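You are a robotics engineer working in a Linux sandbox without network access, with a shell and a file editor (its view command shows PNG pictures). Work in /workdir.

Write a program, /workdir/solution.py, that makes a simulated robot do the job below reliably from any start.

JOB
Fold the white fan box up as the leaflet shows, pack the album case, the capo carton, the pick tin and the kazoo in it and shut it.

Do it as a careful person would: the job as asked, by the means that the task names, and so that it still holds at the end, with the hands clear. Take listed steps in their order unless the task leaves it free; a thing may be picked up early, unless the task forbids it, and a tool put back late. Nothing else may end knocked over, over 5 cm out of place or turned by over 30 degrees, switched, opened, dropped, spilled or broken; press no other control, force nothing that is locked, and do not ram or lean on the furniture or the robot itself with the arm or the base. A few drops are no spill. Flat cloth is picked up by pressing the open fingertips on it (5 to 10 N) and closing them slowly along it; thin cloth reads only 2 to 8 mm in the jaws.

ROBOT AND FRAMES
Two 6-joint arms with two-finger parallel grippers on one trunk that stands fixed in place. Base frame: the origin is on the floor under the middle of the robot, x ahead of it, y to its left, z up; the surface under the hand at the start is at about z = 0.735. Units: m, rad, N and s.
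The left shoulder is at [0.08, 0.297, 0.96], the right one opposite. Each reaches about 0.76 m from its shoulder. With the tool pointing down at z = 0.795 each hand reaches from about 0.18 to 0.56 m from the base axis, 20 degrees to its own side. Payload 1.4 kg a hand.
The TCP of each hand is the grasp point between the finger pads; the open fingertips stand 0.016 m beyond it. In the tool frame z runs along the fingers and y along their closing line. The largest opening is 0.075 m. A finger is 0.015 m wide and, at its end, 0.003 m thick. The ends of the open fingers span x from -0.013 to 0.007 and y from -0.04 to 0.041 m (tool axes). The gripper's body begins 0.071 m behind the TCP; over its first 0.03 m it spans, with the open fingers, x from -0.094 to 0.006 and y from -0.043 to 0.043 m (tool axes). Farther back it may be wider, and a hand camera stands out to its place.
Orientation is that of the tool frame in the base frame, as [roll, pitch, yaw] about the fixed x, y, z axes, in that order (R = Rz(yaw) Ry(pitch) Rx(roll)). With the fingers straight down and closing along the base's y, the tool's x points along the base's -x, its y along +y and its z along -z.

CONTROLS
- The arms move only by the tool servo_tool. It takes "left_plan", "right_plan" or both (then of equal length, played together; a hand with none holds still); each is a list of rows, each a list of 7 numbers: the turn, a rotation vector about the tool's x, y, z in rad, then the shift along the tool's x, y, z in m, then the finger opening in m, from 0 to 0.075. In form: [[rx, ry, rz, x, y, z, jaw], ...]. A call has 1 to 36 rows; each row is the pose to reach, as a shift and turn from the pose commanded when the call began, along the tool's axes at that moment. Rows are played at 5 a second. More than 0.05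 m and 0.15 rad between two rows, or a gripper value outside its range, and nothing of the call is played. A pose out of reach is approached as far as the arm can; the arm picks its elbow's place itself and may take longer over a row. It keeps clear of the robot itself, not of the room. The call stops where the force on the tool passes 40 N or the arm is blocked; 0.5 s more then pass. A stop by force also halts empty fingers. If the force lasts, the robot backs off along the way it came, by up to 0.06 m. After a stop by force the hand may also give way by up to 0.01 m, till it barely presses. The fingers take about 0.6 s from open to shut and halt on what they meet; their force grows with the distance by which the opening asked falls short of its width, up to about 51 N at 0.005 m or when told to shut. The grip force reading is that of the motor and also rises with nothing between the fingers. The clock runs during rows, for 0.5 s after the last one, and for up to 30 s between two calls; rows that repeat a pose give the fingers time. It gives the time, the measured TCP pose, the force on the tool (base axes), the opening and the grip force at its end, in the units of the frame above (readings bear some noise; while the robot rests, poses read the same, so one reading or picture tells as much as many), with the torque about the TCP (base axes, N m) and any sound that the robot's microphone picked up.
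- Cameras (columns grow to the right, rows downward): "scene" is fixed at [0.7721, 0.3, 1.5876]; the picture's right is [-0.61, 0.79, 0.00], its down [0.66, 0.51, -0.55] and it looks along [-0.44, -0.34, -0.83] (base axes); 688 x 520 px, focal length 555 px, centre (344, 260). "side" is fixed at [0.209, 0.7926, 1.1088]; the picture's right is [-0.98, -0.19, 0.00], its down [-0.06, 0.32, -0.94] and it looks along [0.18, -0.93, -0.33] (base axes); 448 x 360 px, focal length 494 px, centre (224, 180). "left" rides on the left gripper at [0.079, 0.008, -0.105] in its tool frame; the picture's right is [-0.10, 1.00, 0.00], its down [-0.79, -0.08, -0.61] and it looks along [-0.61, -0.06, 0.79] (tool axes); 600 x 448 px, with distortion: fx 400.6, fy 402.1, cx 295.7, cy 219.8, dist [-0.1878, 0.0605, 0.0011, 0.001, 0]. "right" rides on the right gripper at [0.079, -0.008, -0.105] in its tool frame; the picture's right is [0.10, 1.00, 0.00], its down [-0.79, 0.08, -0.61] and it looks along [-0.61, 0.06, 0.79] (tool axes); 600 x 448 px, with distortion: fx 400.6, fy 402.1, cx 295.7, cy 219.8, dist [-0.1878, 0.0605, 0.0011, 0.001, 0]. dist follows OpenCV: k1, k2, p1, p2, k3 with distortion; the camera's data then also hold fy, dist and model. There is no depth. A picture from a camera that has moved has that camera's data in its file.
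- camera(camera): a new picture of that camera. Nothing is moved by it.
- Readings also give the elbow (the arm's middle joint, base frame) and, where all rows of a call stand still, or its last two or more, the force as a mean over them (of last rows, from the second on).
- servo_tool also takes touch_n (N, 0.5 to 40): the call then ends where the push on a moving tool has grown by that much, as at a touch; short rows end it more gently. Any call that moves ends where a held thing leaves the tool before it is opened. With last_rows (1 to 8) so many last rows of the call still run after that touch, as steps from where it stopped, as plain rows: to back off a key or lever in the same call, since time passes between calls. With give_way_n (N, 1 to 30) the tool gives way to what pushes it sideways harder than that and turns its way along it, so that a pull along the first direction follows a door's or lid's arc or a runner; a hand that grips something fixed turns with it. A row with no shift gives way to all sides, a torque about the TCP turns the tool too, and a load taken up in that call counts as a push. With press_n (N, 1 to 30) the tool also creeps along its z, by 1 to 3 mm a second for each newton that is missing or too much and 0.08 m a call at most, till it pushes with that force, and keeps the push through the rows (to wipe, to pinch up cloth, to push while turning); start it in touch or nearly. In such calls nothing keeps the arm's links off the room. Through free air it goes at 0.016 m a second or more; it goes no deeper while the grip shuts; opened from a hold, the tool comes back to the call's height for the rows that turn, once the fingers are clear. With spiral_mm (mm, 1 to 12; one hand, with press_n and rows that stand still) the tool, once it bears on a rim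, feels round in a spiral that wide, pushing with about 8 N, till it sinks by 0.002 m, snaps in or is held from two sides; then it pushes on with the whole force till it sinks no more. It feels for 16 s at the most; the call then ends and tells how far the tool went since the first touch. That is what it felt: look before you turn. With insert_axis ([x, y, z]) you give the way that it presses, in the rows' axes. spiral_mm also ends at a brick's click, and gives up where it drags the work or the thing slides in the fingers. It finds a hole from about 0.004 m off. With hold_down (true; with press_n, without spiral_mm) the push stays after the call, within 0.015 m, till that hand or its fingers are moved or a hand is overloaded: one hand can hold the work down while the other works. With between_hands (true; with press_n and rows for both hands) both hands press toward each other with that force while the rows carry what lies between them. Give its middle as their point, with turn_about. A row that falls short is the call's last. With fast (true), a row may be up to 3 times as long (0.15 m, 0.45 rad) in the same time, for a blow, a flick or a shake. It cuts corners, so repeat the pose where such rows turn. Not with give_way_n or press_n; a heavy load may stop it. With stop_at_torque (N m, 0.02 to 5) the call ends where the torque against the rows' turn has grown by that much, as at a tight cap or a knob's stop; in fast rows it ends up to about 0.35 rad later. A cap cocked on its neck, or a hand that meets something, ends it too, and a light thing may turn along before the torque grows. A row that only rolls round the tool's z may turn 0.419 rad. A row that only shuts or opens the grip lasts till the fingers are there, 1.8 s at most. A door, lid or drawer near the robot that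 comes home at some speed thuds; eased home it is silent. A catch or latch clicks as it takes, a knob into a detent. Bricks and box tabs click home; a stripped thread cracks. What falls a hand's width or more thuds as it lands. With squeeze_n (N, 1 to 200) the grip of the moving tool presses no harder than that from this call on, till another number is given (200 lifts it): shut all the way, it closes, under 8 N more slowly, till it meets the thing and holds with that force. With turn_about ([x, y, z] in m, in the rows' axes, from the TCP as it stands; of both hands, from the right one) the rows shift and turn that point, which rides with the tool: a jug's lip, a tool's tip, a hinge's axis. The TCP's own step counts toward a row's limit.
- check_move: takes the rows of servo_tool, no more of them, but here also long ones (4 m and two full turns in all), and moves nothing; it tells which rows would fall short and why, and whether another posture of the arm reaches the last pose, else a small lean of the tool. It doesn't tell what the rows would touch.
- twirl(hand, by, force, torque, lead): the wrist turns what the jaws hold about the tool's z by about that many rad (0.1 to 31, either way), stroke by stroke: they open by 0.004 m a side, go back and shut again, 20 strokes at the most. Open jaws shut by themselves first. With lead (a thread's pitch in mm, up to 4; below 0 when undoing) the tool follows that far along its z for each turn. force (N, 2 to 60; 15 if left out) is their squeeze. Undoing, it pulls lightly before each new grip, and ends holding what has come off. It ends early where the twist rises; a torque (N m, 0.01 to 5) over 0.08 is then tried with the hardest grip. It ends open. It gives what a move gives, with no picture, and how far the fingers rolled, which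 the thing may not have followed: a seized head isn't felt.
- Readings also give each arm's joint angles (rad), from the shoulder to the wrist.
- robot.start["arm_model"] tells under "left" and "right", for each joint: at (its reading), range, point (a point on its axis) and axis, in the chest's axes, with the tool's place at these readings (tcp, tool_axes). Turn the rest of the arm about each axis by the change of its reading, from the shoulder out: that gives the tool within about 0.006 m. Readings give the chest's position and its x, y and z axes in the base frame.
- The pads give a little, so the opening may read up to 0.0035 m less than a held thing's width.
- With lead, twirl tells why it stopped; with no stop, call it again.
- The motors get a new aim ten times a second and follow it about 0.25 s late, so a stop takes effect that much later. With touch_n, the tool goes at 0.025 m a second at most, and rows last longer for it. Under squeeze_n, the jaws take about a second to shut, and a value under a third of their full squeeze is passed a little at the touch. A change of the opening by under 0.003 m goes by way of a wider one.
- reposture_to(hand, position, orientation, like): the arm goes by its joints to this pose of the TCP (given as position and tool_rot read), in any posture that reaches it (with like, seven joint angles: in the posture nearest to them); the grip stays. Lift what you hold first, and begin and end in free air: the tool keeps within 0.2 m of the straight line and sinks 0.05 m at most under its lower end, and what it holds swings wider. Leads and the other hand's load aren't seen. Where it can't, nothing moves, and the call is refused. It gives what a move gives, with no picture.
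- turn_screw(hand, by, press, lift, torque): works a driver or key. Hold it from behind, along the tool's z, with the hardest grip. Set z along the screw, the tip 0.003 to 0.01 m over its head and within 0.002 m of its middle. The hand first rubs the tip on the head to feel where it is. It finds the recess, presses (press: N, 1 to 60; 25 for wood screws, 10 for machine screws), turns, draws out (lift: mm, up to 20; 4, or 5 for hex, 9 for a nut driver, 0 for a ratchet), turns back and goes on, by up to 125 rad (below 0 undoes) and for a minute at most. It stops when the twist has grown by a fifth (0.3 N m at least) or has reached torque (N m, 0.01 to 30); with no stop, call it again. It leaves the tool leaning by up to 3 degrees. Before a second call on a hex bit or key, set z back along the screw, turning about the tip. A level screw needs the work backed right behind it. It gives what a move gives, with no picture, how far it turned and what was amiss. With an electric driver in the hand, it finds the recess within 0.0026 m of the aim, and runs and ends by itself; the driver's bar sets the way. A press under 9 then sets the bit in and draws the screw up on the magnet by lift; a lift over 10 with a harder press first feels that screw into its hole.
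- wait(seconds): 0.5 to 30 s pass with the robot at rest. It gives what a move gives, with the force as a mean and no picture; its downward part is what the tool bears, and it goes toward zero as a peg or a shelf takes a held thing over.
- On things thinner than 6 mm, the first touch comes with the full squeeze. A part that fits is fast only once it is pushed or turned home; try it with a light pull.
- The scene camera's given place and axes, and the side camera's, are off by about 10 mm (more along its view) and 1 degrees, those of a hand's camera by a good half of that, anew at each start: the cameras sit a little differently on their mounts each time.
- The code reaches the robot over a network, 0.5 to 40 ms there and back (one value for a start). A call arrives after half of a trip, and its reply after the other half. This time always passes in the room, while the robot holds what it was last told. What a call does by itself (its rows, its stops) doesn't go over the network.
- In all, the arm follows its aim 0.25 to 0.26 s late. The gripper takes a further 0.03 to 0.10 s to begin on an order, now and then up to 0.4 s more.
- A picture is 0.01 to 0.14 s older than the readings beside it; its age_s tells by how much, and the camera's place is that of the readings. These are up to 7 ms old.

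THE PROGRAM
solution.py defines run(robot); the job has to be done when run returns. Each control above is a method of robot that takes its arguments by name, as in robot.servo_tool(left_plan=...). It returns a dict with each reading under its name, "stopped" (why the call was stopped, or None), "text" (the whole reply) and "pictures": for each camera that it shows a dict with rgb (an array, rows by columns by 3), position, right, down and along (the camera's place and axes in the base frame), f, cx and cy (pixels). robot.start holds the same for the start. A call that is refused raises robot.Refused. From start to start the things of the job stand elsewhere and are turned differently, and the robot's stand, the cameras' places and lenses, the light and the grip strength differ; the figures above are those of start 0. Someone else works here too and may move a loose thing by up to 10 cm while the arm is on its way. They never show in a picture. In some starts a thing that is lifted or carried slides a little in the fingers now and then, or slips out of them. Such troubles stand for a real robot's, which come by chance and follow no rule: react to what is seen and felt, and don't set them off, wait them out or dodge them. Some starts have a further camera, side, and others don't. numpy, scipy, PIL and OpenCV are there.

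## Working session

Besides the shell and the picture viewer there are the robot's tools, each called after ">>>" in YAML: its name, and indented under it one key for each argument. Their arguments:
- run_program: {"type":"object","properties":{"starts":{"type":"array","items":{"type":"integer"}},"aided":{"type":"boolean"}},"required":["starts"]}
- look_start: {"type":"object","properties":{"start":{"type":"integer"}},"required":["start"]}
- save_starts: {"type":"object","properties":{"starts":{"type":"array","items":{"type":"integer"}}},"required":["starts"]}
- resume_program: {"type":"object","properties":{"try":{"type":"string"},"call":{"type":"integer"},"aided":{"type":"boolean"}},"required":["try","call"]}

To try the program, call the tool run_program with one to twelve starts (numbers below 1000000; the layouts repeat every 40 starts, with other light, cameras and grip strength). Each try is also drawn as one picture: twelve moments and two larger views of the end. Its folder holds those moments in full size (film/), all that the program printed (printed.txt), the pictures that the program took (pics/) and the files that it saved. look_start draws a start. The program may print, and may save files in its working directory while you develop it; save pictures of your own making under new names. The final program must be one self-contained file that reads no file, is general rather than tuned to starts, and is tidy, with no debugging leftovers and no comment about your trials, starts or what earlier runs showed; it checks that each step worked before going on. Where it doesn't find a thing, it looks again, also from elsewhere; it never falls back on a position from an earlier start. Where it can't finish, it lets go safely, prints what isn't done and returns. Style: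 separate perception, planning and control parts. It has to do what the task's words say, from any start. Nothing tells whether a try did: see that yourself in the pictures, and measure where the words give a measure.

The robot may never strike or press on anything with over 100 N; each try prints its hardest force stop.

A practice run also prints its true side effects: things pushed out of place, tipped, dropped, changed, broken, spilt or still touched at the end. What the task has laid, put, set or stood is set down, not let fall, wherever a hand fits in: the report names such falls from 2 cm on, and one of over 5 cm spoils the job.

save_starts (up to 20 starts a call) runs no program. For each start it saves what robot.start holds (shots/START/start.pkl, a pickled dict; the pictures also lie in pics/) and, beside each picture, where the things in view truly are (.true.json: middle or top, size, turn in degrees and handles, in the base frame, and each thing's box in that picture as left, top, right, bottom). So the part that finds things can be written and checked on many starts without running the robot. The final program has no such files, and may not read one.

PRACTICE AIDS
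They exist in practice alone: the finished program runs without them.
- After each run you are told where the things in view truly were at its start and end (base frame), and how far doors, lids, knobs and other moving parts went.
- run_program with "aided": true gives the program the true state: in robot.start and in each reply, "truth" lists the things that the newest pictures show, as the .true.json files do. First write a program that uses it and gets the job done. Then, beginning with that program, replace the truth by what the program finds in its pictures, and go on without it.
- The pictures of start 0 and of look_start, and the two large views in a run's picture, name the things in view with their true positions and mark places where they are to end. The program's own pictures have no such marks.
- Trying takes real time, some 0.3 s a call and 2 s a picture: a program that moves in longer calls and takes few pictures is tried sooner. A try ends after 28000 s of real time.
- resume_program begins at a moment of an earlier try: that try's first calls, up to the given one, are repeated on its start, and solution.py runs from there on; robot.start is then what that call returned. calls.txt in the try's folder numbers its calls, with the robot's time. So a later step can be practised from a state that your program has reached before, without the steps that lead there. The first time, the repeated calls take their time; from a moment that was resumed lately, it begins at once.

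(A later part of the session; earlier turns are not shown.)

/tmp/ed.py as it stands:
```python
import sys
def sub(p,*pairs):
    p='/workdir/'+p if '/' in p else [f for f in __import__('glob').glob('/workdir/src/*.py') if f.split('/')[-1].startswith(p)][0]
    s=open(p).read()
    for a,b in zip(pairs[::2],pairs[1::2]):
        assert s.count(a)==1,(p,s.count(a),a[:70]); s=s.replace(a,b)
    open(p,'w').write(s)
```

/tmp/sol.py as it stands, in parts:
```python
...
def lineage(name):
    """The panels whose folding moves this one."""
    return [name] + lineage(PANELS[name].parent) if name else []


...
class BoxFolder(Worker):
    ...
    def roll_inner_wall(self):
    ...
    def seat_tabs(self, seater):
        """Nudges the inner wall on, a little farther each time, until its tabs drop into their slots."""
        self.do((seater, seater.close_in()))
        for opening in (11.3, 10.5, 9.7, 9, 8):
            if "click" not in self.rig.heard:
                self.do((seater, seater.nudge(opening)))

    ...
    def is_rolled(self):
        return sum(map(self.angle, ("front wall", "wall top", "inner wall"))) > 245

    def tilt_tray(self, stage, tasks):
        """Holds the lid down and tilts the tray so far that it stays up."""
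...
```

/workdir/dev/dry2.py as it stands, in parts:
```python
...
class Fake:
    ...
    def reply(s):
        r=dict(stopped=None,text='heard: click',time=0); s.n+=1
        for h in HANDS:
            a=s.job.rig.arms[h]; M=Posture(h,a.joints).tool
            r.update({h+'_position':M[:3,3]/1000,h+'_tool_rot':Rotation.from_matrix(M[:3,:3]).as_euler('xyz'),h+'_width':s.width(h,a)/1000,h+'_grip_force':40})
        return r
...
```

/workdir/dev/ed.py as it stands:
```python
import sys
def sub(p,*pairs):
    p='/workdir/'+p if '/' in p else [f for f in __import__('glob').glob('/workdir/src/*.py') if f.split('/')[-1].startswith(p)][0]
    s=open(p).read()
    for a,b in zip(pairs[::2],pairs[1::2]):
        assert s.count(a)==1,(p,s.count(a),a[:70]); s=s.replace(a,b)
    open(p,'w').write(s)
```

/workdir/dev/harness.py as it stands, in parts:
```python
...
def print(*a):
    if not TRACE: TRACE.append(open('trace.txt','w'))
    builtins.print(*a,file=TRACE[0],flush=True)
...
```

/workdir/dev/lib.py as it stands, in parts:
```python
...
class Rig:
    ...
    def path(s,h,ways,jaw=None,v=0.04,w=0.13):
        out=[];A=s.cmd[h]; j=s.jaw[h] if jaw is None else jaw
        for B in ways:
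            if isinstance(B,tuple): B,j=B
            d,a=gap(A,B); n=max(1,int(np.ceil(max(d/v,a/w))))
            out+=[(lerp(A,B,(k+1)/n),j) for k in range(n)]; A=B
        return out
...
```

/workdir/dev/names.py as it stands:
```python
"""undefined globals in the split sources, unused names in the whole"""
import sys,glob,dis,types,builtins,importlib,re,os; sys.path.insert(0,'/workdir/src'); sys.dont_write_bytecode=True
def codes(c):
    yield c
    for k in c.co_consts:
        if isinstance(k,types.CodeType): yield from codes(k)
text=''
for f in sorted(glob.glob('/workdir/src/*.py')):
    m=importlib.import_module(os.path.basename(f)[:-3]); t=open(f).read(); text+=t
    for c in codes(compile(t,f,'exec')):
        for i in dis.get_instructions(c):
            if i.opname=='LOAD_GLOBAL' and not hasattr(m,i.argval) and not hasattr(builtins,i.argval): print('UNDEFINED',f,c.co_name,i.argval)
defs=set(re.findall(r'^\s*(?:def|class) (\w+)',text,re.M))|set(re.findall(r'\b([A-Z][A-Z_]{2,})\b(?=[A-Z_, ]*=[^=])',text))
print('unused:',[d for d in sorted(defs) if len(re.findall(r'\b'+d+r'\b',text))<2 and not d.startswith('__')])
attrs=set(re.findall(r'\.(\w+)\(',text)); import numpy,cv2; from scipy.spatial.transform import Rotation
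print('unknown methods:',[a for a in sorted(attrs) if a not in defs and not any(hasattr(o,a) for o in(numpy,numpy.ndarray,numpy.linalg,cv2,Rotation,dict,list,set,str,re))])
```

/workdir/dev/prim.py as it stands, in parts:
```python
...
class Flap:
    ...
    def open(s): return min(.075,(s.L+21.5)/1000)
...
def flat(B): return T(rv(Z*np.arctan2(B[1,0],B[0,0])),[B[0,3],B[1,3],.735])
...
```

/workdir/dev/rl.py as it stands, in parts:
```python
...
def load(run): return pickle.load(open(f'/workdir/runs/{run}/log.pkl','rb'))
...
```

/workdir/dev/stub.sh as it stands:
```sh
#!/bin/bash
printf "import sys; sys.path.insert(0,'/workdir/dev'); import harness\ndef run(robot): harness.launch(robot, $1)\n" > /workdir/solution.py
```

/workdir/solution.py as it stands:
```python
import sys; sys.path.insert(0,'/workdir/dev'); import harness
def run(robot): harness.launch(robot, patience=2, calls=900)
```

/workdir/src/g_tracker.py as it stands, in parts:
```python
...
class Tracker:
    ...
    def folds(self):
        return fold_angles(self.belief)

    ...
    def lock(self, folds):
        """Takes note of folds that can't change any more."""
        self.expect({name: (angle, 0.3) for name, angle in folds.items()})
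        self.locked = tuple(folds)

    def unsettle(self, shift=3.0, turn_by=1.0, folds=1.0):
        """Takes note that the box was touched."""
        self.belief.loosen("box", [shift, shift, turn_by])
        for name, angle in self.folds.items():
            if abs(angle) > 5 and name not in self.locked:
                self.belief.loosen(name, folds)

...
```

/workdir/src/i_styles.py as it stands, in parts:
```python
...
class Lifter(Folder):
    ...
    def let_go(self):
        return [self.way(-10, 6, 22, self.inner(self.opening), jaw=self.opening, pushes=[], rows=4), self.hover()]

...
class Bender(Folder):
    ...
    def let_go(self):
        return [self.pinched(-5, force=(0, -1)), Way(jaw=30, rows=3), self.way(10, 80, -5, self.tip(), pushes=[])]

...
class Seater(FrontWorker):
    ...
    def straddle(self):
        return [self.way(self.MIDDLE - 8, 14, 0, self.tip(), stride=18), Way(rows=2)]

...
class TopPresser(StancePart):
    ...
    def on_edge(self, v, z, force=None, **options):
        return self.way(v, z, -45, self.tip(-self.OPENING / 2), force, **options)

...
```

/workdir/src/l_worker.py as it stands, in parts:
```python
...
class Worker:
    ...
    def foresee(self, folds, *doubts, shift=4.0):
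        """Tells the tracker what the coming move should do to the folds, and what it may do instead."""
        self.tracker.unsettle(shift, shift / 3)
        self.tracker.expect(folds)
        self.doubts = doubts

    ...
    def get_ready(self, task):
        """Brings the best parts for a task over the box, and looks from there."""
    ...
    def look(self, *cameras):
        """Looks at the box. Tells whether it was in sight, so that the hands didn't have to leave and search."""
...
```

```bash
cd /workdir; cat dev/lc.py; for d in runs/09[78]_start*; do r=$(basename $d); python dev/lc.py $r 100 180 2>/dev/null | grep -E 'raise_front_wall:(142|143|145)' | head -3 | sed -e 's/raise_front_wall://' -e 's/w[0-9.]* g[0-9]*//g' -e 's/| \[[^]]*\]//' -e 's/t[0-9]* //' | tail -2 | sed "s/^/${r#09?_start} /" | cut -c1-190; done
```

```text
"""lc.py run from to : calls with truth; fingertip (reading-corrected, no flex) in the true box frame"""
import sys,pickle; sys.path[:0]=['/workdir/src','/workdir/dev']
from o_job import *
from harness import SH
np.set_printoptions(precision=0,suppress=True,linewidth=220)
L=pickle.load(open(f'/workdir/runs/{sys.argv[1]}/log.pkl','rb')); last={}; lp={}
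for c in L['calls']:
    tb,tf=c['truth']; r=c['r']; ch={n:a for n,a in tf.items() if abs(a-last.get(n,0))>1.5}; last.update(ch)
    if not int(sys.argv[2])<=c['n']<=int(sys.argv[3]) or c['name']=='camera': continue
    b=first_belief(); b.mean[:]=c['belief']; s=''
    for h in HANDS:
        t=true_posture(b,h,joints_for(h,tool_reading(r,h))).tool; tip=apply(inverse(c['box'])@t,TIP_Z*Z); aim=apply(inverse(c['box'])@c['aim'][h],TIP_Z*Z)
        k=(tuple(aim.round()),round(r[h+'_width'],3),tuple((tip/3).round()))
        if k!=lp.get(h): s+=f" {h[0].upper()} tip{tip} aim{aim} F{np.array(r[h+'_contact_force'])@c['box'][:3,:3]} w{r[h+'_width']*1e3:.1f} g{r[h+'_grip_force']:.0f}"
        lp[h]=k
    print(c['n'],''.join(c['at']),'t%.0f'%r['time'],s,'|',tb,'e',(place_of(c['box'])-tb).round(1) if tb is not None else '',' '.join(f'{SH[n]}={a:.0f}' for n,a in ch.items()),r.get('stopped') or '')
1 163 143  L tip[ 18. 174.  20.] aim[ 21. 184.  17.] F[ 1.  2. -1.]  R tip[-108.  -44.   19.] aim[-95. -35.  21.] F[-4. -4. 24.]   e [8. 6. 2.] NS=82 FW=8 WT=4 IW=4 BW=0 T=0 
1 164 145  L tip[19. 76. 94.] aim[16. 86. 85.] F[-0.  3.  0.]  R tip[-94. -35.  19.] aim[-83. -26.  21.] F[-3. -4. 22.]   e [-6. -4.  1.] FS=78 ffe=89 nfe=89 FW=87 WT=6 IW=6 
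13 140 143  L tip[ 17. 174.  21.] aim[ 21. 184.  17.] F[-2.  3. -1.]  R tip[-108.  -41.   19.] aim[-97. -35.  21.] F[-1. -1. 18.]   e [3. 9. 2.] NS=78 FW=10 WT=5 IW=5 BW=0 T=0 
13 141 145  L tip[17. 75. 93.] aim[16. 86. 85.] F[-1.  3.  0.]  R tip[-97. -36.  19.] aim[-86. -30.  21.] F[-2. -3. 18.]   e [-7.  2.  0.] ffe=89 nfe=89 FW=89 
19 141 143  L tip[ -9. 174.  22.] aim[ -2. 185.  18.] F[-0.  4. -1.]  R tip[-107.  -37.   20.] aim[-96. -35.  20.] F[-2. -5. 19.]   e [-4.  6.  2.] NS=82 FW=10 WT=6 IW=5 BW=-0 T=0 
19 142 145  L tip[-8. 75. 97.] aim[-10.  86.  86.] F[-2.  3.  0.]  R tip[-96. -33.  20.] aim[-86. -30.  20.] F[-1. -2. 18.]   e [-15.  -0.   0.] ffe=90 nfe=90 FW=90 
2 171 143  L tip[ -3. 175.  24.] aim[  0. 187.  20.] F[-0.  4. -2.]  R tip[-114.  -44.   18.] aim[-97. -35.  21.] F[-7. -5. 29.]   e [15. 13.  2.] NS=77 FW=9 WT=5 IW=4 BW=0 T=0 
2 172 145  L tip[-5. 77. 97.] aim[-10.  87.  86.] F[-1.  3.  0.]  R tip[-96. -35.  19.] aim[-81. -26.  21.] F[-6. -6. 25.]   e [-2. -1.  0.] FS=74 ffe=89 nfe=89 FW=89 WT=7 IW=6 
3 144 143  L tip[ -3. 173.  25.] aim[ -2. 185.  18.] F[ 0.  2. -2.]  R tip[-107.  -40.   19.] aim[-96. -35.  21.] F[-3. -3. 20.]   e [-4.  5.  1.] NS=79 FW=11 WT=6 IW=5 BW=0 T=0 
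3 145 145  L tip[-6. 76. 96.] aim[-10.  86.  86.] F[0. 3. 0.]  R tip[-97. -34.  19.] aim[-87. -29.  21.] F[-2. -3. 18.]   e [-12.  -4.  -0.] FS=74 ffe=89 nfe=89 FW=89 
5 148 143  L tip[ 20. 174.  20.] aim[ 19. 184.  16.] F[-1.  2. -2.]  R tip[-104.  -41.   20.] aim[-96. -35.  21.] F[-2. -2. 20.]   e [ 2. 20.  3.] NS=81 FW=9 WT=5 IW=4 BW=0 T=0 
5 149 145  L tip[19. 76. 93.] aim[16. 85. 84.] F[-0.  3.  1.]  R tip[-95. -33.  21.] aim[-87. -27.  21.] F[-2. -2. 19.]   e [-4.  7.  1.] FS=75 ffe=89 nfe=89 FW=89 WT=6 IW=6 
6 146 143  L tip[ 19. 173.  23.] aim[ 21. 184.  17.] F[-0.  2. -2.]  R tip[-106.  -40.   22.] aim[-95. -35.  21.] F[-1. -3. 20.]   e [2. 4. 2.] NS=85 FW=10 WT=6 IW=5 BW=0 T=0 
6 147 145  L tip[16. 75. 93.] aim[16. 86. 85.] F[-1.  3.  0.]  R tip[-99. -34.  22.] aim[-89. -28.  21.] F[-1. -2. 18.]   e [-4. -5.  1.] ffe=90 nfe=90 FW=89 
7 156 143  L tip[ 19. 174.  22.] aim[ 21. 184.  17.] F[-0.  2. -3.]  R tip[-108.  -42.   17.] aim[-95. -35.  21.] F[-2. -1. 23.]   e [-7.  7.  2.] NS=83 FW=10 WT=6 IW=5 BW=0 T=0 
7 157 145  L tip[20. 76. 95.] aim[16. 86. 85.] F[-1.  3.  1.]  R tip[-96. -36.  18.] aim[-84. -29.  21.] F[-2. -4. 20.]   e [-18.  -2.   1.] FS=75 ffe=90 nfe=90 FW=89 
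11 150 143  L tip[ 18. 173.  21.] aim[ 21. 184.  17.] F[-1.  2. -2.]  R tip[-107.  -43.   21.] aim[-95. -35.  21.] F[-3. -4. 30.]   e [8. 7. 3.] NS=83 FW=10 WT=5 IW=4 BW=0 T=0 
11 151 145  L tip[17. 77. 91.] aim[16. 86. 85.] F[-1.  2. -0.]  R tip[-94. -35.  21.] aim[-83. -27.  21.] F[-3. -5. 25.]   e [-5. -3.  2.] FS=77 ffe=89 nfe=89 FW=89 
14 141 143  L tip[ 15. 175.  18.] aim[ 19. 184.  16.] F[-0.  1. -2.]  R tip[-108.  -40.   21.] aim[-97. -35.  20.] F[-4. -3. 26.]   e [ 6. 13.  4.] NS=77 FW=8 WT=5 IW=4 BW=0 T=0 
14 142 145  L tip[16. 76. 90.] aim[16. 85. 84.] F[-2.  3.  0.]  R tip[-95. -35.  21.] aim[-85. -29.  20.] F[-5. -3. 24.]   e [-6.  5.  1.] FS=76 ffe=89 nfe=89 FW=89 
2 153 143  L tip[ -3. 174.  26.] aim[  0. 187.  20.] F[ 0.  0. -3.]  R tip[-110.  -45.   20.] aim[-97. -35.  21.] F[-4. -2. 23.]   e [11. 12.  2.] NS=78 FW=11 WT=6 IW=5 BW=0 T=0 
2 154 145  L tip[-4. 76. 99.] aim[-10.  87.  86.] F[-1.  2.  1.]  R tip[-95. -36.  20.] aim[-84. -26.  21.] F[-3. -5. 22.]   e [-3. -1.  1.] FS=74 ffe=90 nfe=90 FW=90 IW=6 
25 128 143  L tip[ 19. 174.  23.] aim[ 21. 184.  17.] F[-1.  3. -2.]  R tip[-102.  -41.   21.] aim[-95. -35.  21.] F[-2. -4. 19.]   e [ 8. 10.  3.] NS=82 FW=11 WT=6 IW=5 BW=0 T=0 
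25 129 145  L tip[18. 75. 94.] aim[16. 86. 85.] F[-1.  3.  1.]  R tip[-95. -35.  21.] aim[-88. -28.  21.] F[-1. -3. 19.]   e [2. 0. 2.] FS=74 ffe=90 nfe=90 FW=90 
35 158 143  L tip[ 19. 175.  22.] aim[ 21. 184.  17.] F[ 0.  3. -2.]  R tip[-108.  -44.   13.] aim[-95. -35.  21.] F[-1. -6.  8.]   e [16. 18.  5.] NS=92 FW=2 WT=4 IW=4 BW=-9 T=9 
35 159 145  L tip[16. 71. 94.] aim[16. 86. 85.] F[-1.  0.  0.]  R tip[-95. -34.  13.] aim[-82. -25.  21.] F[-1. -2.  9.]   e [4. 3. 2.] FW=-0 WT=35 IW=1 
36 128 143  L tip[ 19. 174.  22.] aim[ 21. 184.  17.] F[ 0.  2. -2.]  R tip[-106.  -40.   21.] aim[-96. -35.  21.] F[-3. -4. 22.]   e [-2. -1.  0.] NS=80 FW=10 WT=6 IW=5 BW=0 T=0 
36 129 145  L tip[16. 77. 92.] aim[16. 86. 85.] F[-0.  3. -0.]  R tip[-95. -35.  21.] aim[-85. -29.  21.] F[-3. -3. 19.]   e [-12.  -9.  -1.] ffe=89 nfe=89 FW=89 
38 146 143  L tip[ 17. 171.  20.] aim[ 25. 187.  20.] F[-1.  2. -2.]  R tip[-103.  -44.   21.] aim[-95. -35.  21.] F[-4. -3. 27.]   e [14. 16.  4.] NS=84 FW=10 WT=5 IW=4 BW=0 T=0 
38 147 145  L tip[18. 75. 98.] aim[15. 87. 86.] F[-0.  2.  0.]  R tip[-94. -36.  21.] aim[-86. -27.  21.] F[-3. -4. 23.]   e [2. 8. 2.] FS=79 ffe=89 nfe=89 FW=88 
7 149 143  L tip[ 17. 173.  19.] aim[ 19. 184.  16.] F[ 0.  1. -2.]  R tip[-112.  -47.   17.] aim[-97. -35.  21.] F[-7. -8. 34.]   e [-4. 14.  2.] NS=79 FW=7 WT=4 IW=3 BW=0 T=0 
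7 150 145  L tip[18. 77. 90.] aim[16. 85. 84.] F[-2.  2.  1.]  R tip[-93. -35.  17.] aim[-79. -23.  21.] F[-5. -7. 28.]   e [-24.   1.   1.] FS=73 ffe=89 nfe=89 FW=89 WT=6 IW=5 
9 149 143  L tip[ 17. 169.  16.] aim[ 23. 185.  18.] F[ 3.  2. -0.]  R tip[-103.  -52.   19.] aim[-94. -35.  21.] F[-2. -9. 24.]   e [12. 27.  3.] NS=85 FW=7 WT=3 IW=3 BW=0 T=0 
9 150 145  L tip[16. 77. 95.] aim[15. 86. 86.] F[-2.  3.  0.]  R tip[-93. -37.  19.] aim[-86. -20.  21.] F[-1. -6. 22.]   e [-2. 16.  3.] FS=75 ffe=89 nfe=89 FW=87 WT=6 IW=6 
```

```bash
cd /workdir; cat src/j_planner.py; python - <<'E'
import sys,pickle,glob; sys.path[:0]=['/workdir/src','/workdir/dev']
from o_job import *
for d in sorted(glob.glob('runs/09[78]_start*')):
    try: st=pickle.load(open(d+'/front_wall.pkl','rb')); w=pickle.load(open(d+'/wall_top.pkl','rb')) if '35' not in d else st
    except Exception as e: continue
    print(d,st['room'].edge,st['room'].board[0,3].round(),st['tracker']['belief']['box'].round(),w['tracker']['belief']['box'].round())
E
```

```text
from g_tracker import *
from i_styles import *
# ======================================================================================================================
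# Planning: which hand does a step in which style, where the box must be for it, and how the hands get there
# ======================================================================================================================

AMPLE = 25.0       # mm of margin beyond which more is of no use
PLACES = grid(np.arange(270, 571, 25), np.arange(-345, -19, 25), np.arange(-40, 31, 10))
PARKED = {hand: pose(DOWN, (270, 390 * SIDE[hand], 1000)) for hand in HANDS}

EARS = ("near back ear", "far back ear", "far front ear", "near front ear")
EARS_IN = {**WALLS_UP, **dict.fromkeys(EARS, 84)}
FRONT_UP = {**EARS_IN, "front wall": 45, "wall top": 3, "inner wall": 3}
LOCKED = {"far wall": 89, "near wall": 89, "front wall": 89.5, "wall top": 82, "inner wall": 97.5,
          "far front ear": 89.6, "near front ear": 89.6}
TRAY = {**EARS_IN, **LOCKED}
TILTED = {**TRAY, "base": 34}
WINGS_UP = {"far wing": 90, "near wing": 90, "flap": 66}
OPEN_BOX = {**TRAY, **WINGS_UP, "back wall": 34}


@dataclass
class Task:
    """A step with the state of the folds at it. A team has a list of parts to choose from for each hand in it."""
    name: str
    folds: dict
    teams: list


def folding_task(kind, name, folds):
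    alongs = {"wall": (-20, 25, -50), "wing": (-220,), "flap": (-10, 30, -40)}[name.split()[-1]]
    lean_cost = {Lifter: 0.5, Bender: 0.15, Overfolder: 0.5}[kind]
    parts = [kind(name, Stance(hand, crease_frame(name, along, folds), facing, lean), lean_cost * abs(lean) + order)
             for hand in HANDS for order, along in enumerate(alongs) for facing in (-1, 1) for lean in (0, 10, 20, -10)]
    return Task(f"{kind.__name__} {name}", folds, [[parts]])


def pressers(hand, spots, force, away):
    """Parts that hold the box down, with the hand leaning away along v from the other one."""
    return [Presser(hand, spot, pointing(yaw, lean_u, -away * lean_v), force, 0.05 * lean_u + 0.03 * abs(yaw))
            for spot in spots for yaw in (0, -30 * away) for lean_u in (5, 20) for lean_v in (20, 35)]


def ear_task(name):
    teams = []
    for hand, spots, away in (("right", ((-20, 180), (40, 180)), 1), ("left", ((0, -150), (0, -220)), -1)):
        sweepers = [Sweeper(hand, name, pointing(yaw, lean_u, lean_v))
                    for yaw, lean_u, lean_v in grid(range(-135, 136, 45), (-10, 0, 12, 24), away * np.array([-12, 0, 12, 24]))]
        teams.append([sorted(sweepers, key=lambda part: part.cost)[:45], pressers(OTHER[hand], spots, 12, away)])
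    return Task("Sweeper " + name, WALLS_UP, teams)


def wall_holders(folds):
    frame = crease_frame("near wall", -40, folds)
    return [WallHolder("near wall", folds["near wall"], Stance("right", frame, -1, lean), 0.2 * abs(lean - 33))
            for lean in (33, 25, 40)]


def front_stances(spots, leans=(18, 10, 26, 34)):
    """Stances of the left hand at the front wall, with their costs."""
    return [(lengthwise("left", u, lean), 0.3 * abs(lean - leans[0]) + 0.05 * abs(u - spots[0]))
            for u in spots for lean in leans]


def pinching_task(folds):
    pinchers = [Pincher(name, folds[name], Stance(hand, crease_frame(name, along, folds), facing, lean), 0.1 * abs(lean))
                for name in PANEL_REACH if 60 < folds.get(name, 0) < 100 and name != "flap"
                for along in ((-25, 25) if "wall" in name else (-220,))
                for hand in HANDS for facing in (-1, 1) for lean in (0, 15, 30, -15)]
    return Task("Pincher", folds, [[pinchers]])


def dragging_task(folds):
    spots = [(u, v) for u, v in ((0, -40), (-35, -40), (0, -110)) if folds["base"] < 5 and folds["back wall"] < 5]
    return Task("Dragger", folds, [[[Presser(hand, spot, pointing(yaw, lean), 10, 0.1 * lean - 0.1 * spot[0])
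                                     for hand in HANDS for spot in spots for yaw in (-90, 0, 90) for lean in (0, 20, 35)]]])


def looking_task(hand, yaw, lean_u, lean_v, spot, height, folds):
    parts = [Looker(hand, np.add(spot, (u, v)), pointing(yaw + turned, lean_u + 10 * lean, lean_v - 8 * SIDE[hand] * lean),
                    height + rise, abs(u) / 25 + abs(v) / 20 + 2 * lean + rise / 20 + abs(turned) / 10)
             for u, v, lean, rise, turned in grid((-60, 0, 60), (-80, 0, 80), (0, 2), (0, 70), (-30, 0, 30))]
    return Task("look", folds, [[parts]])


def handlers(good, hand, frame, leans, tilts, gap):
    return [Handler(good, Stance(hand, frame, facing, lean), tilt, gap)
            for facing in (-1, 1) for lean in leans for tilt in tilts if good.size[0] * abs(sin(tilt)) < good.size[2] - 2.5]


def placing_task(good, hand):
    parts = handlers(good, hand, good.place_in_box, (15, 22, 29, 8, 0), (0, -6, 6, -12, 12, -18, 18), 3)
    return Task(f"Handler {hand} {good.name}", OPEN_BOX, [[parts]])


def picking_task(good, frame, placer):
    """For a good at a frame in the box frame. It's taken with the lean that it's set down with, or nearly so."""
    in_box = block_distance(frame[:3, 3], *PACKING_SPACE) < 0
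    parts = handlers(good, placer.hand, frame, placer.stance.lean + np.array([0, -8, 8]), range(-36, 37, 6), 7 if in_box else 13)
    for part in parts:
        part.cost = 0.5 * abs(part.tilt) + abs(part.stance.lean - placer.stance.lean)
    return Task("Picker", OPEN_BOX, [[parts]])


def make_tasks():
    """The tasks of each stage of the job."""
    stages = {}
    for name in WALLS_UP:
        stages[name] = [folding_task(kind, name, {}) for kind in (Lifter, Bender)]
    for name in EARS:
        stages[name] = [ear_task(name)]
    stages["front wall"] = [Task("Scooper", EARS_IN, [
        [[Scooper(*stance) for stance in front_stances((10, -15))], wall_holders(EARS_IN)]])]
    stages["wall top"] = [Task("Creaser", FRONT_UP, [
        [[Creaser(*stance) for stance in front_stances((0, -15))], wall_holders(FRONT_UP)]])]
    stages["inner wall"] = [
        Task("Roller", FRONT_UP, [[[Roller(*stance) for stance in front_stances((10, -10))], wall_holders(FRONT_UP)]]),
        Task("Seater", TRAY, [[[Seater(*stance) for stance in front_stances((10, -10))]]]),
        Task("TopPresser", TRAY, [[[TopPresser(*stance) for stance in front_stances((0,))]]])]
    back_holders = [Presser("right", (u, -112), pointing(yaw, lean_u, 33), 13, 0.1 * abs(lean_u - 15))
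                    for u in (-5, 30) for yaw in (0, 25) for lean_u in (5, 15, 25)]
    lid_holders = [Presser("right", (u, v), pointing(yaw, lean_u, 25), 13, 0.1 * abs(lean_u - 15), 150)
                   for u in (-5, 25) for v in (-165, -195) for yaw in (0, 25) for lean_u in (5, 15, 25)]
    stages["back wall"], again = ([Task(f"Tilter {start}", folds, [
        [[Tilter(*stance, start) for stance in front_stances((-40, -10))], holders]])]
        for start, folds, holders in ((0, TRAY, back_holders), (28, {**TILTED, **WINGS_UP}, lid_holders)))
    for name in ("near wing", "far wing", "flap"):
        kinds = (Lifter, Bender, Overfolder) if "wing" in name else (Lifter, Bender)
        stages[name] = [folding_task(kind, name, {**TILTED, **WINGS_UP}) for kind in kinds]
    stages["tray"] = [Task("Leveller", {**TILTED, **WINGS_UP}, [[[Leveller(*stance) for stance in front_stances((-30, 0))]]])]
    for name, good in GOODS.items():
        stages[name] = [placing_task(good, "left")]
    lid_pushers = [LidPusher(lengthwise("right", 5, lean), 0.3 * abs(lean - 20)) for lean in (20, 10, 30)]
    stages["lid"] = [Task("Tucker", OPEN_BOX, [[[Tucker(*stance) for stance in front_stances((0,))], lid_pushers]])]
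    return stages, again


def hand_points(opening):
    return np.vstack([finger_points(opening, -1)[:4], finger_points(opening, 1)[:4],
                      *(corners(*block) for block in hand_blocks(opening))])


def gap_to_card(tools, jaws, card):
    """For each tool pose in the box frame, the gap from the gripper, above its fingers, to the card and the table."""
    gaps = []
    for tool, jaw in zip(tools, jaws):
        local, blocks = within(tool, card), hand_blocks(jaw)
        gaps.append(min(min(block_distance(local, *block).min(), apply(tool, corners(*block))[:, 2].min() - CARD)
                        for block in blocks))
    return np.array(gaps)


class Planner:
    def __init__(self, tracker):
        self.tracker, self.room = tracker, None
        self.stages, self.tilting_again = make_tasks()
        self.previews, self.maps = {}, {}

    def preview(self, task, part):
        """A part's poses, wrenches and openings, and its gap to the parts of the box that it has to leave alone."""
        if part not in self.previews:
            tools, wrenches, jaws = path_points(part.preview())
            self.previews[part] = tools, wrenches, jaws, gap_to_card(tools, jaws, card_points(task.folds, part.works)).min()
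        return self.previews[part]

    def postures(self, task, part, frames):
        """A part's true and commanded postures for each of an array of box frames."""
        tools, wrenches, _, _ = self.preview(task, part)
        posture = Posture(part.hand, joints_for(part.hand, frames[:, None] @ tools))
        torques = posture.torques(turned_wrench(frames, wrenches))
        errors = self.tracker.belief[part.hand + " joints"]
        return posture, Posture(part.hand, posture.joints - errors + torques * JOINT_GIVE), torques

    def margins(self, task, part, frames):
        """By how many mm, up to AMPLE, a part keeps within all limits, for each of an array of box frames."""
        tools, _, jaws, gap = self.preview(task, part)
        readings = joints_for(part.hand, frames[:, None] @ tools) - self.tracker.belief[part.hand + " joints"]
        margins = np.minimum(reach_margin(readings).min(1), min(AMPLE, 3 * (gap - 3)))
        for point in part.footing:
            margins = np.minimum(margins, apply(frames, point)[:, 0] - self.room.edge)
        hopeful = margins > -15
        if hopeful.any():
            posture, commanded, torques = self.postures(task, part, frames[hopeful])
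            points = apply(posture.tool, np.array([hand_points(jaw) for jaw in jaws]))
            clearance = (self.room.thing_distance if part.at_goods else self.room.clearance)(points)
            margins[hopeful] = np.min([
                margins[hopeful], reach_margin(commanded.joints).min(1) + 5,
                np.minimum(body_distance(posture.tool), body_distance(commanded.tool)).min(1) - 10,
                (3000 - np.abs(torques[..., 3:]).max((1, 2))) / 30, 1.5 * (clearance.min((1, 2)) - 4)], 0)
        return margins

    @staticmethod
    def worth(margins, cost):
        """Styles are told apart by their cost only where there is room for that."""
        return np.where(margins > 0, margins * AMPLE / (AMPLE + cost), margins)

    def room_margins(self, folds, frames):
        """The same for the box itself, which has to lie on the table, clear of everything."""
        fallen = [{**folds, "base": 0, "back wall": folds["base"]}] if folds.get("base", 0) > 5 else []
        points = apply(frames, np.vstack([card_points(state)[::2] for state in (folds, *fallen)]))
        balance = apply(frames, np.array([(0, 20, 0), (0, -170, 0)]))[..., 0].min(1) - self.room.edge - 20
        return np.min([2 * self.room.clearance(points).min(1), block_distance(points, *MOUNTING_PLATE).min(1),
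                       balance, np.full(len(frames), AMPLE)], 0)

    def hopes(self, task):
        """For each of PLACES, a task's worth if the arms were never in each other's way."""
        if task.name not in self.maps:
            frames = on_table(PLACES)
            worths = self.room_margins(task.folds, frames)
            free = worths > 0
            teams = [np.min([np.max([self.worth(self.margins(task, part, frames[free]), part.cost) for part in parts], 0)
                             for parts in team], 0) for team in task.teams]
            worths[free] = np.minimum(worths[free], np.max(teams, 0))
            self.maps[task.name] = worths
        return self.maps[task.name]

    def gap_between(self, task, parts, frame):
        """The least gap between the arms while they play two parts together."""
        both = [self.postures(task, part, frame[None])[:2] for part in parts]
        count = max(posture.joints.shape[1] for posture, _ in both)
        moments = [np.vstack([one.joints[0, np.minimum(np.arange(count), one.joints.shape[1] - 1)] for one in postures])
                   for postures in both]
        return arm_distance(*(Posture(part.hand, joints) for part, joints in zip(parts, moments))).min()

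    def choose(self, task, frames, extra_cost=lambda part: 0.0):
        """The worth of the best parts for a task that is done at each of these box frames, and those parts."""
        options = []
        for team in task.teams:
            ranks = [sorted(((self.worth(self.margins(task, part, frames).min(), part.cost + extra_cost(part)), part)
                             for part in parts), key=lambda rank: -rank[0])[:12] for parts in team]
            options += [(min(worths), sum(worths), parts) for worths, parts in (zip(*c) for c in itertools.product(*ranks))]
        best = (-np.inf, ())
        for worth, _, parts in sorted(options, key=lambda option: option[:2], reverse=True)[:60]:
            if worth <= best[0]:
                break
            if len(parts) == 2:
                worth = min(worth, 2 * (self.gap_between(task, parts, frames[0]) - 12))
            best = max(best, (worth, parts), key=lambda option: option[0])
        return best

    def plan_handling(self, good, frame):
        """The best parts to pick a good from a frame and to set it into its slot; none if no hand can do both."""
        box, options = self.tracker.box, [(-14.0, ())]
        for task in (self.stages[good.name][0], placing_task(good, "right")):
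            parts = task.teams[0][0]
            for lean in {part.stance.lean for part in parts}:
                placing = replace(task, teams=[[[part for part in parts if part.stance.lean == lean]]])
                worth, (placer,) = self.choose(placing, box[None])
                if worth > 0:
                    other, (picker,) = self.choose(picking_task(good, inverse(box) @ frame, placer), box[None])
                    options.append((min(worth, other) * (1 + 0.02 * (worth + other)) if other > 0 else other, (picker, placer)))
            if max(worth for worth, _ in options) > 0:
                break
        return max(options, key=lambda option: option[0])[1]

    def rate(self, tasks, place):
        return min(self.choose(task, on_table([place]))[0] for task in tasks)

    def best_place(self, tasks, later, folds):
        """The worth and the place of the box, folded as it is, that is best for tasks and good for the later stages."""
        worths = np.min([self.room_margins(folds, on_table(PLACES))] + [self.hopes(task) for task in tasks], 0)
        if not pinching_task(folds).teams[0][0]:
            turns = np.abs(PLACES[:, 2] - self.tracker.belief["box"][2])
            worths[turns > turns.min() + 1] = -np.inf
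        gains, lasting = -0.005 * np.linalg.norm((PLACES - self.tracker.belief["box"]) * [1, 1, 4], axis=1), worths
        for stage in later:
            lasting = np.min([lasting] + [self.hopes(task) for task in stage], 0)
            gains += 0.2 * np.clip(lasting, 0, 15)
        best = (-np.inf, -np.inf, None)
        for index in np.argsort(-(worths + gains))[:12]:
            if worths[index] + gains[index] <= best[0]:
                break
            worth = min(worths[index], self.rate(tasks, PLACES[index]))
            best = max(best, (worth + gains[index], worth, PLACES[index]), key=lambda option: option[0])
        return best[1:]

    def plan_carry(self, goal, folds, extra_cost):
        """The part that slides the box farthest toward the goal, and the places on its way."""
        start = self.tracker.belief["box"]
        pinching, dragging = (pinching_task(folds), goal - start), (dragging_task(folds), (goal - start) * [1, 1, 0])
        for (task, step), share in ((pinching, 1), (pinching, 0.7), (dragging, 1), (pinching, 0.4), (dragging, 0.5), (pinching, 0.2)):
            places = np.linspace(start, start + share * step, 5)
            worth, parts = self.choose(task, on_table(places), extra_cost)
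            if worth > 2 and length(step) > (8 if task is pinching[0] else 14):
                return parts[0], places
        return None, None

    def route(self, posture, goal, other, opening):
        """The least gap and the poses of a way by the joints that bows up as far as needed to keep clear."""
        end = joints_for(posture.hand, goal)
        count = 2 + int(np.abs(end - posture.joints).max() / 0.1)
        shares = np.linspace(0, 1, count + 1)[:, None]
        card = apply(self.tracker.box, card_points(self.tracker.folds))
        blade = ((-40, -opening / 2 - 10, -54), (6, opening / 2 + 10, TIP_Z))
        best = (-np.inf, None)
        for bow in (0, 0.08, 0.18, 0.3, 0.5):
            joints = posture.joints + shares * (end - posture.joints)
            joints[:, 1:3] -= bow * np.minimum(1, 4 * np.minimum(shares, 1 - shares)) * [0.6, 0.6]
            way = Posture(posture.hand, joints)
            points, local = apply(way.tool, hand_points(opening)), within(way.tool, card)
            gaps = np.array([
                body_distance(way.tool), arm_distance(way, other), self.room.clearance(points).min(1),
                points[..., 2].min(1) - TABLE_Z - 25, reach_margin(joints) + 25,
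                np.min([block_distance(local, *block).min(1) for block in hand_blocks(opening) + [blade]], 0)])
            gap = (gaps - np.minimum(gaps[:, [0, -1]].min(1) - 2, 30)[:, None]).min()
            if gap > best[0] + 2:
                best = (gap, way.tool[1:])
            if gap >= 0:
                break
        return best
runs/097_start1 230.0 442.0 [ 449. -142.    0.] [ 444. -155.   -2.]
runs/097_start13 160.0 388.0 [ 416. -254.   -2.] [ 410. -262.   -4.]
runs/097_start19 325.0 535.0 [ 413. -325.   -8.] [ 404. -331.  -10.]
runs/097_start2 330.0 544.0 [ 445. -143.    0.] [ 437. -154.   -2.]
runs/097_start3 175.0 394.0 [ 415. -151.    9.] [ 410. -163.    7.]
runs/097_start5 175.0 388.0 [ 412. -174.   10.] [ 408. -187.    7.]
runs/097_start6 230.0 436.0 [ 408. -270.   -2.] [ 398. -281.   -5.]
runs/097_start7 110.0 322.0 [ 390. -193.    0.] [ 379. -202.   -2.]
runs/098_start11 135.0 334.0 [ 389. -200.   -3.] [ 380. -212.   -6.]
runs/098_start14 210.0 433.0 [ 409. -273.   -2.] [ 401. -284.   -6.]
runs/098_start2 335.0 544.0 [ 443. -147.    0.] [ 435. -160.   -3.]
runs/098_start25 190.0 394.0 [ 417. -146.   11.] [ 417. -156.    8.]
runs/098_start35 330.0 538.0 [ 393. -170.   -1.] [ 393. -170.   -1.]
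runs/098_start36 285.0 490.0 [ 414. -250.   -2.] [ 405. -260.   -4.]
runs/098_start38 185.0 388.0 [ 414. -295.  -19.] [ 403. -303.  -22.]
runs/098_start7 110.0 319.0 [ 396. -167.  -10.] [ 387. -179.  -12.]
runs/098_start9 235.0 439.0 [494. -97. -20.] [ 488. -111.  -23.]
```

```bash
cd /workdir; tail -12 runs/098_start38/trace.txt | cut -c1-200; python dev/lc.py 098_start38 203 220 | cut -c1-260; sed -n 202,235p src/i_styles.py
```

```text
back wall @196 t478
 [202] l+r box [ 423 -178  -32] e[-1.7 10.7  1.4] WT=82/81
   Tilter-l(f-1 l18) Presser-r(y30 5 33)
 [210] sc+r box [ 415 -184  -28] e[-2.9  6.4  1.8] T=30/30
near wing @210 t515
  carry to [ 370. -170.   10.]
 [217] r LOST box [ 372 -173   10] e[-4.5 -0.7  0.4] T=30/0 BW=0/30
 [219] sc+r box [ 376 -176   11] e[-0.3 -4.3  0.8] T=26/0
 [221] r LOST box [ 376 -176   11] e[-0.3 -2.3  0.8] BW=0/28
 [223] sc+r LOST box [ 376 -176   11] e[-0.3 -2.3  0.8] 
EXC Unfinished("the box can't be found") ['step:75', 'insist:33', 'tried:72', 'stand_panel_up:106', 'lift:30', 'ready:82', 'get_ready:107', 'look:144', 'find_box:164']
end @ 236
203 tilt_tray:239 t490  L tip[-37. 110.  93.] aim[-35. 110.  96.] F[-0.  0.  0.] w2.4 g0 R tip[  28. -114.    4.] aim[  33. -107.    6.] F[-1. -2. 17.] w2.2 g0 | [ 425. -189.  -33.] e [-2. 11.  1.]  
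204 tilt_tray:247 t493  L tip[-39.  80.  28.] aim[-34.  87.  30.] F[4. 5. 0.] w2.2 g0 | [ 425. -189.  -33.] e [-2. 11.  1.]  
205 tilt_tray:248 t499  L tip[-39. -67. 165.] aim[-34. -96. 166.] F[-5. 10.  8.] w2.2 g0 R tip[  30. -119.    4.] aim[  33. -107.    6.] F[ 1. -7. 16.] w1.1 g0 | [ 418. -190.  -30.] e [ 5. 12. -2.] FS=91 fbe=138 nfe=91 nbe=88 FW=90 T=73 
206 tilt_tray:249 t509  L tip[-40. -69. 165.] aim[-34. -96. 166.] F[-5.  8. 10.] w2.2 g0 | [ 418. -191.  -30.] e [ 5. 13. -2.]  
207 tilt_tray:250 t513  L tip[-34.  44. 171.] aim[-34.  44. 174.] F[ 1. -0. -1.] w2.4 g0 R tip[  30. -118.    4.] aim[  33. -107.    6.] F[-1. -6. 22.] w2.2 g0 | [ 417. -191.  -30.] e [ 6. 12. -2.] fbe=87 nbe=83 T=30 
208 tilt_tray:251 t515  L tip[-34.  45. 174.] aim[-34.  44. 174.] F[-2. -1. -1.] w2.4 g0 R tip[  34. -188.   77.] aim[  33. -187.   79.] F[ 1. -0. -0.] w2.6 g0 | [ 417. -191.  -30.] e [ 6. 12. -2.]  
211 stand_panel_up:105 t524  L tip[-399.  437.  249.] aim[-399.  438.  249.] F[1. 1. 1.] w2.4 g0 R tip[  27. -181.   76.] aim[  26. -180.   77.] F[-1.  0. -1.] w2.6 g0 | [ 417. -191.  -30.] e [-3.  6.  2.]  
212 stand_panel_up:105 t528  R tip[-94. -80. 106.] aim[-93. -79. 107.] F[ 0.  1. -0.] w44.9 g0 | [ 417. -191.  -30.] e [-3.  6.  2.]  
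214 stand_panel_up:105 t530  L tip[-399.  437.  249.] aim[-398.  438.  249.] F[0. 1. 0.] w2.4 g0 R tip[-87. -43.  44.] aim[-91. -42.  44.] F[-1.  0.  0.] w2.2 g54 | [ 420. -188.  -29.] e [-6.  4.  1.]  
215 stand_panel_up:105 t533  R tip[-85. -98.  44.] aim[-91. -98.  44.] F[-0.  0.  2.] w2.2 g54 | [ 376. -173.   10.] e [ 38. -11. -38.]  
216 stand_panel_up:105 t535  L tip[  0. 572. 249.] aim[  1. 572. 249.] F[ 2. -1.  0.] w2.4 g0 R tip[-94. -78. 107.] aim[-93. -79. 107.] F[-0. -0. -1.] w45.1 g0 | [ 376. -172.   10.] e [-4. -1.  0.] BW=30 T=0 
220 lift:30 t542  L tip[  1. 576. 249.] aim[  2. 576. 249.] F[1. 0. 1.] w2.4 g0 R tip[-111. -225.   76.] aim[-110. -226.   76.] F[-0.  1. -0.] w69.1 g0 | [ 376. -174.   10.] e [-0. -2.  1.] BW=28 
def lowest_tip(axes):
    """The point of the shut fingertips that comes down first."""
    points = grid((-8, 6), (-4, 4), [TIP_Z])
    weights = np.exp(-points @ axes[2] + TIP_Z * axes[2, 2])
    return weights @ points / weights.sum()


class Presser(Part):
    """Holds the box down with the shut fingertips."""

    def __init__(self, hand, spot, axes, force, cost=0.0, height=95):
        self.hand, self.spot, self.axes, self.force, self.cost, self.height = hand, spot, axes, force, cost, height
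        self.footing = [np.array([*spot, 0])]

    def at(self, height, force=0.0, **options):
        tip = lowest_tip(self.axes)
        return Way(placed(self.axes, tip, (*self.spot, height)), [(-force * Z, tip)], **options)

    def hover(self):
        return self.at(self.height, jaw=SHUT)

    def press(self):
        return [self.at(10, stride=22), self.at(2, self.force)]

    def let_go(self):
        return [self.at(2), self.hover()]

    def preview(self):
        return [self.hover(), self.press()[-1]]


SHUT_BLADE = np.vstack([finger_points(SHUT, sign, np.arange(TIP_Z, -56, -3)) for sign in (-1, 1)]) - TIP_Z * Z
```

```bash
cd /workdir; for d in runs/09[78]_start*; do r=$(basename $d); python dev/lc.py $r 180 270 2>/dev/null | grep -E 'tilt_tray:(239|248|250)' | head -3 | sed -e 's/tilt_tray://' -e 's/w[0-9.]* g[0-9]*//g' -e 's/| \[[^]]*\]//' -e 's/t[0-9]* //' > /tmp/x; [ -s /tmp/x ] && echo "${r#09?_start} $(grep Tilter $d/trace.txt | head -1) $(sed -n 1p /tmp/x | grep -o 'R tip[^F]*' | grep -o 'aim.*') $(sed -n 2p /tmp/x | sed -e 's/R tip.*e \[/[/' -e 's/aim[^F]*//' | cut -c8-) | $(sed -n 3p /tmp/x | grep -o ' T=.*')"; grep -E 'T=[0-9]+/(0|[0-9] )|Tilter' $d/trace.txt | grep -v 'WT=' | tail -n +2 | grep -v 'T=0/0'; done
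```

```text
1    Tilter-l(f-1 l18) Presser-r(y31 14 33) aim[  33. -107.    6.]    L tip[-11. -79. 167.] F[-7.  7.  9.]  [-4. -8. -1.] FS=92 fbe=119 nfe=91 nbe=89 T=80  |  T=34 
13    Tilter-l(f-1 l18) Presser-r(y31 14 33) aim[  -2. -107.    6.]    L tip[ -34. -100.  166.] F[-2.  2.  6.]   e [-7. -0. -1.] fbe=90 nfe=91 nbe=90 FW=90 T=88  |  T=39 
19    Tilter-l(f-1 l18) Presser-r(y31 14 33) aim[  -2. -107.    6.]    L tip[ -4. -99. 165.] F[-2.  3.  6.]   e [-11.  -1.  -1.] fbe=89 nbe=89 T=87  |  T=39 
2    Tilter-l(f-1 l18) Presser-r(y31 14 33) aim[  -2. -107.    6.]    L tip[ -37. -101.  166.] F[-3.  2.  6.]  [ 5.  1. -2.] fbe=89 nfe=91 T=86  |  T=38 
   Tilter-l(f-1 l18) Presser-r(y29 15 25)
3    Tilter-l(f-1 l18) Presser-r(y31 14 33) aim[  -2. -107.    6.]    L tip[  -5. -100.  166.] F[-1.  2.  6.]   e [-12.  -6.  -1.] fbe=89 nfe=91 nbe=89 FW=90 T=87  |  T=39 
   Tilter-l(f-1 l18) Presser-r(y29 15 25)
5    Tilter-l(f-1 l18) Presser-r(y31 14 33) aim[  -2. -107.    6.]    L tip[ -4. -98. 165.] F[0. 2. 6.]   e [-3.  7. -0.] fbe=89 nfe=91 nbe=89 T=85  |  T=38 
6    Tilter-l(f-1 l18) Presser-r(y31 14 33) aim[  33. -107.    6.]    L tip[-42. -85. 166.] F[-4.  9. 10.]  [-6. -6. -0.] FS=92 fbe=122 nbe=89 T=83  |  T=36 
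   Tilter-l(f-1 l18) Presser-r(y29 15 25)
7    Tilter-l(f-1 l18) Presser-r(y31 14 33) aim[  -2. -107.    6.]    L tip[ 0. 77. 47.] F[-1.  1.  0.]  [-30.  10.   3.] BW=2 stopped in row 24 (left hand): the arm was blocked (hand on something outside); the commanded pose is now the measured one | 
   Tilter-l(f-1 l10) Presser-r(y31 14 33)
   Tilter-l(f-1 l18) Presser-r(y29 15 25)
 [380] sc+r box [399 -63 -15] e[-18.6  -4.2  -0.7] T=5/5 BW=26/27 fw=66/67
   Tilter-l(f-1 l18) Presser-r(y29 15 25)
11    Tilter-l(f-1 l18) Presser-r(y31 14 33) aim[  33. -107.    6.]    L tip[-42. -87. 168.] F[-5.  6. 10.]  [-7.  1.  1.] FS=92 fbe=118 nfe=91 nbe=89 FW=90 T=82  |  T=35 
2    Tilter-l(f-1 l18) Presser-r(y31 14 33) aim[  -2. -107.    6.]    L tip[ -36. -100.  166.] F[-1.  3.  6.]   e [ 2. -2. -1.] fbe=89 nfe=91 T=87  |  T=39 
25    Tilter-l(f-1 l18) Presser-r(y31 14 33) aim[  33. -107.    6.]    L tip[-12. -77. 167.] F[-7.  9. 10.]  [4. 3. 1.] FS=92 fbe=122 nfe=91 nbe=89 T=80  |  T=34 
36    Tilter-l(f-1 l18) Presser-r(y31 14 33) aim[  -2. -107.    6.]    L tip[ -3. -99. 166.] F[-1.  3.  6.]   e [-7. -9. -2.] fbe=90 nfe=91 nbe=90 T=89  |  T=40 
38    Tilter-l(f-1 l18) Presser-r(y30 5 33) aim[  33. -107.    6.]    L tip[-39. -67. 165.] F[-5. 10.  8.]  [ 5. 12. -2.] FS=91 fbe=138 nfe=91 nbe=88 FW=90 T=73  |  T=30 
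 [217] r LOST box [ 372 -173   10] e[-4.5 -0.7  0.4] T=30/0 BW=0/30
 [219] sc+r box [ 376 -176   11] e[-0.3 -4.3  0.8] T=26/0
7    Tilter-l(f-1 l18) Presser-r(y5 14 33) aim[  35. -109.    5.]    L tip[-35. -92. 166.] F[-3.  6.  7.]  [-23.   2.   1.] FS=92 fbe=123 nfe=91 nbe=89 WT=78 IW=101 T=83  |  T=36 
   Tilter-l(f-1 l18) Presser-r(y4 15 25)
9    Tilter-l(f-1 l26) Presser-r(y31 14 33) aim[  33. -107.    6.]    L tip[-41. -85. 168.] F[-7.  8.  9.]  [ 1. 15.  1.] FS=92 fbe=122 nfe=91 nbe=89 T=82  |  T=36 
```

```bash
cd /workdir; PYTHONPATH=dev:$PYTHONPATH python - <<'E'
from ed import sub
sub('l_','''    def felt(self, part, contact):
''','''    def doubt_tilt(self, *shares):
        """Takes note that a tilted tray may have sunk to shares of its tilt, which lifts the lid."""
        tilt = self.tracker.folds["base"]
        states = [{"base": (share * tilt, 0.3 + 0.4 * share * tilt), "back wall": ((1 - share) * tilt, 6)} for share in shares]
        self.doubts = (*self.doubts, *(state for state in states if tilt > 5 and state not in self.doubts))

    def felt(self, part, contact):
''','''        self.looked = set()
        self.tracker.unsettle(8, 3, 4)
''','''        self.looked = set()
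        self.tracker.unsettle(8, 3, 4)
        self.doubt_tilt(0)
''','''        self.do((part, part.let_go()))
        self.look(part.hand)

    def make_room''','''        self.do((part, part.let_go()))
        self.doubt_tilt(0)
        self.look(*["scene"] * bool(self.doubts), part.hand)

    def make_room''')
sub('m_','''        tipped = [{"base": (tilt - rise, 0.3 + 0.4 * (tilt - rise)), "back wall": (rise, 6)} for rise in (tilt, tilt / 2)]
        self.doubts = (*self.doubts, *tipped)
''','''        self.doubt_tilt(0, 0.5)
''','''self.foresee(tipped[0], {"base": (tilt, 4), "back wall": (0, 0.3)})''','''self.foresee({"base": (0, 0.3), "back wall": (tilt, 6)}, {"base": (tilt, 4), "back wall": (0, 0.3)})''',
'''        if "lid" in lineage(name) and self.angle("base") < LEAST_TILT:
            self.tilt_tray(name, self.planner.tilting_again)
            return False
        tasks, angle = self.planner.stages[name], self.angle(name)
        phase = int(np.searchsorted((30, 55)[:len(tasks) - 1], angle))
        self.make_room(name, tasks[phase:])
        (self.lift, self.bend, self.overfold)[phase](tasks[phase], name)
        return self.angle(name) > STANDING[name]
''','''        tasks = self.planner.stages[name]
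        phase = int(np.searchsorted((30, 55)[:len(tasks) - 1], self.angle(name)))
        if not self.is_off_the_table(name):
            self.make_room(name, tasks[phase:])
        if self.is_off_the_table(name):
            self.tilt_tray(name, self.planner.tilting_again)
            return False
        (self.lift, self.bend, self.overfold)[phase](tasks[phase], name)
        return self.angle(name) > STANDING[name]

    def is_off_the_table(self, name):
        """Whether a panel belongs to the lid while the tray isn't tilted enough to let the lid lie flat."""
        return "lid" in lineage(name) and self.angle("base") < LEAST_TILT
''','''        self.make_room(stage, tasks)
        self.rig.heard = ""
        if self.is_rolled():
            seater, = self.get_ready(tasks[1])
            self.tracker.unsettle(6, 2)
            self.do((seater, seater.straddle()))
            self.seat_tabs(seater)
            self.do((seater, seater.let_go()))
        else:
            self.roll_inner_wall()
        if "click" not in self.rig.heard and self.is_rolled():
            presser, = self.get_ready(tasks[2])
            self.do((presser, presser.take(20) + presser.let_go()))
        if "click" in self.rig.heard:
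            self.tracker.lock(LOCKED)
            self.doubts = ()
        return "click" in self.rig.heard
''','''        if not self.rig.has_clicked:
            self.make_room(stage, tasks)
            (self.reseat_tabs if self.is_rolled() else self.roll_inner_wall)(tasks)
        if not self.rig.has_clicked and self.is_rolled():
            self.press_tabs(tasks)
        if self.rig.has_clicked:
            self.tracker.lock(LOCKED)
            self.doubts = ()
        return self.rig.has_clicked
''','''    def lock_front(self, stage):
''','''    def reseat_tabs(self, tasks):
        seater, = self.get_ready(tasks[1])
        self.tracker.unsettle(6, 2)
        self.do((seater, seater.straddle()))
        self.seat_tabs(seater)
        self.do((seater, seater.let_go()))

    def press_tabs(self, tasks):
        presser, = self.get_ready(tasks[2])
        self.do((presser, presser.take(20)))
        if not self.rig.has_clicked:
            self.do((presser, presser.rock(25)))
        self.do((presser, presser.let_go()))

    def lock_front(self, stage):
''','''    def roll_inner_wall(self):
        roller, holder = self.get_ready(self.planner.stages["inner wall"][0])
''','''    def roll_inner_wall(self, tasks):
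        roller, holder = self.get_ready(tasks[0])
''','''if "click" not in self.rig.heard:
                self.do((seater''','''if not self.rig.has_clicked:
                self.do((seater''')
sub('k_','''        self.heard = ""
''','''        self.has_clicked = False
''','''        self.heard += "".join(line for line in reply["text"].splitlines() if "heard" in line)
''','''        self.has_clicked |= any("heard" in line and "click" in line for line in reply["text"].splitlines())
''')
sub('i_','''    def take(self, force):
        return [self.on_edge(76, 70, stride=15)''','''    def rock(self, force):
        """Presses while it pushes in and pulls out by turns, which frees tabs that rub in their slots."""
        return [way for pull in (4, -2, 4, 0) for way in (self.on_edge(75.5, 55, (-pull, -force), rows=3), Way(rows=2))]

    def take(self, force):
        return [self.on_edge(76, 70, stride=15)''')
E
python dev/names.py; dev/stub.sh "resume='/workdir/runs/098_start14/inner_wall.pkl', patience=5, until='back wall'"; grep -n '^168\|^167' runs/098_start14/calls.txt | cut -c1-100
```

```text
unused: ['WALL_HEIGHT', 'run']
unknown methods: ['camera', 'default_rng', 'group', 'product', 'reposture_to', 'servo_tool', 'standard_normal']
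167:167 460.6 s camera
168:168 460.6 s camera
```

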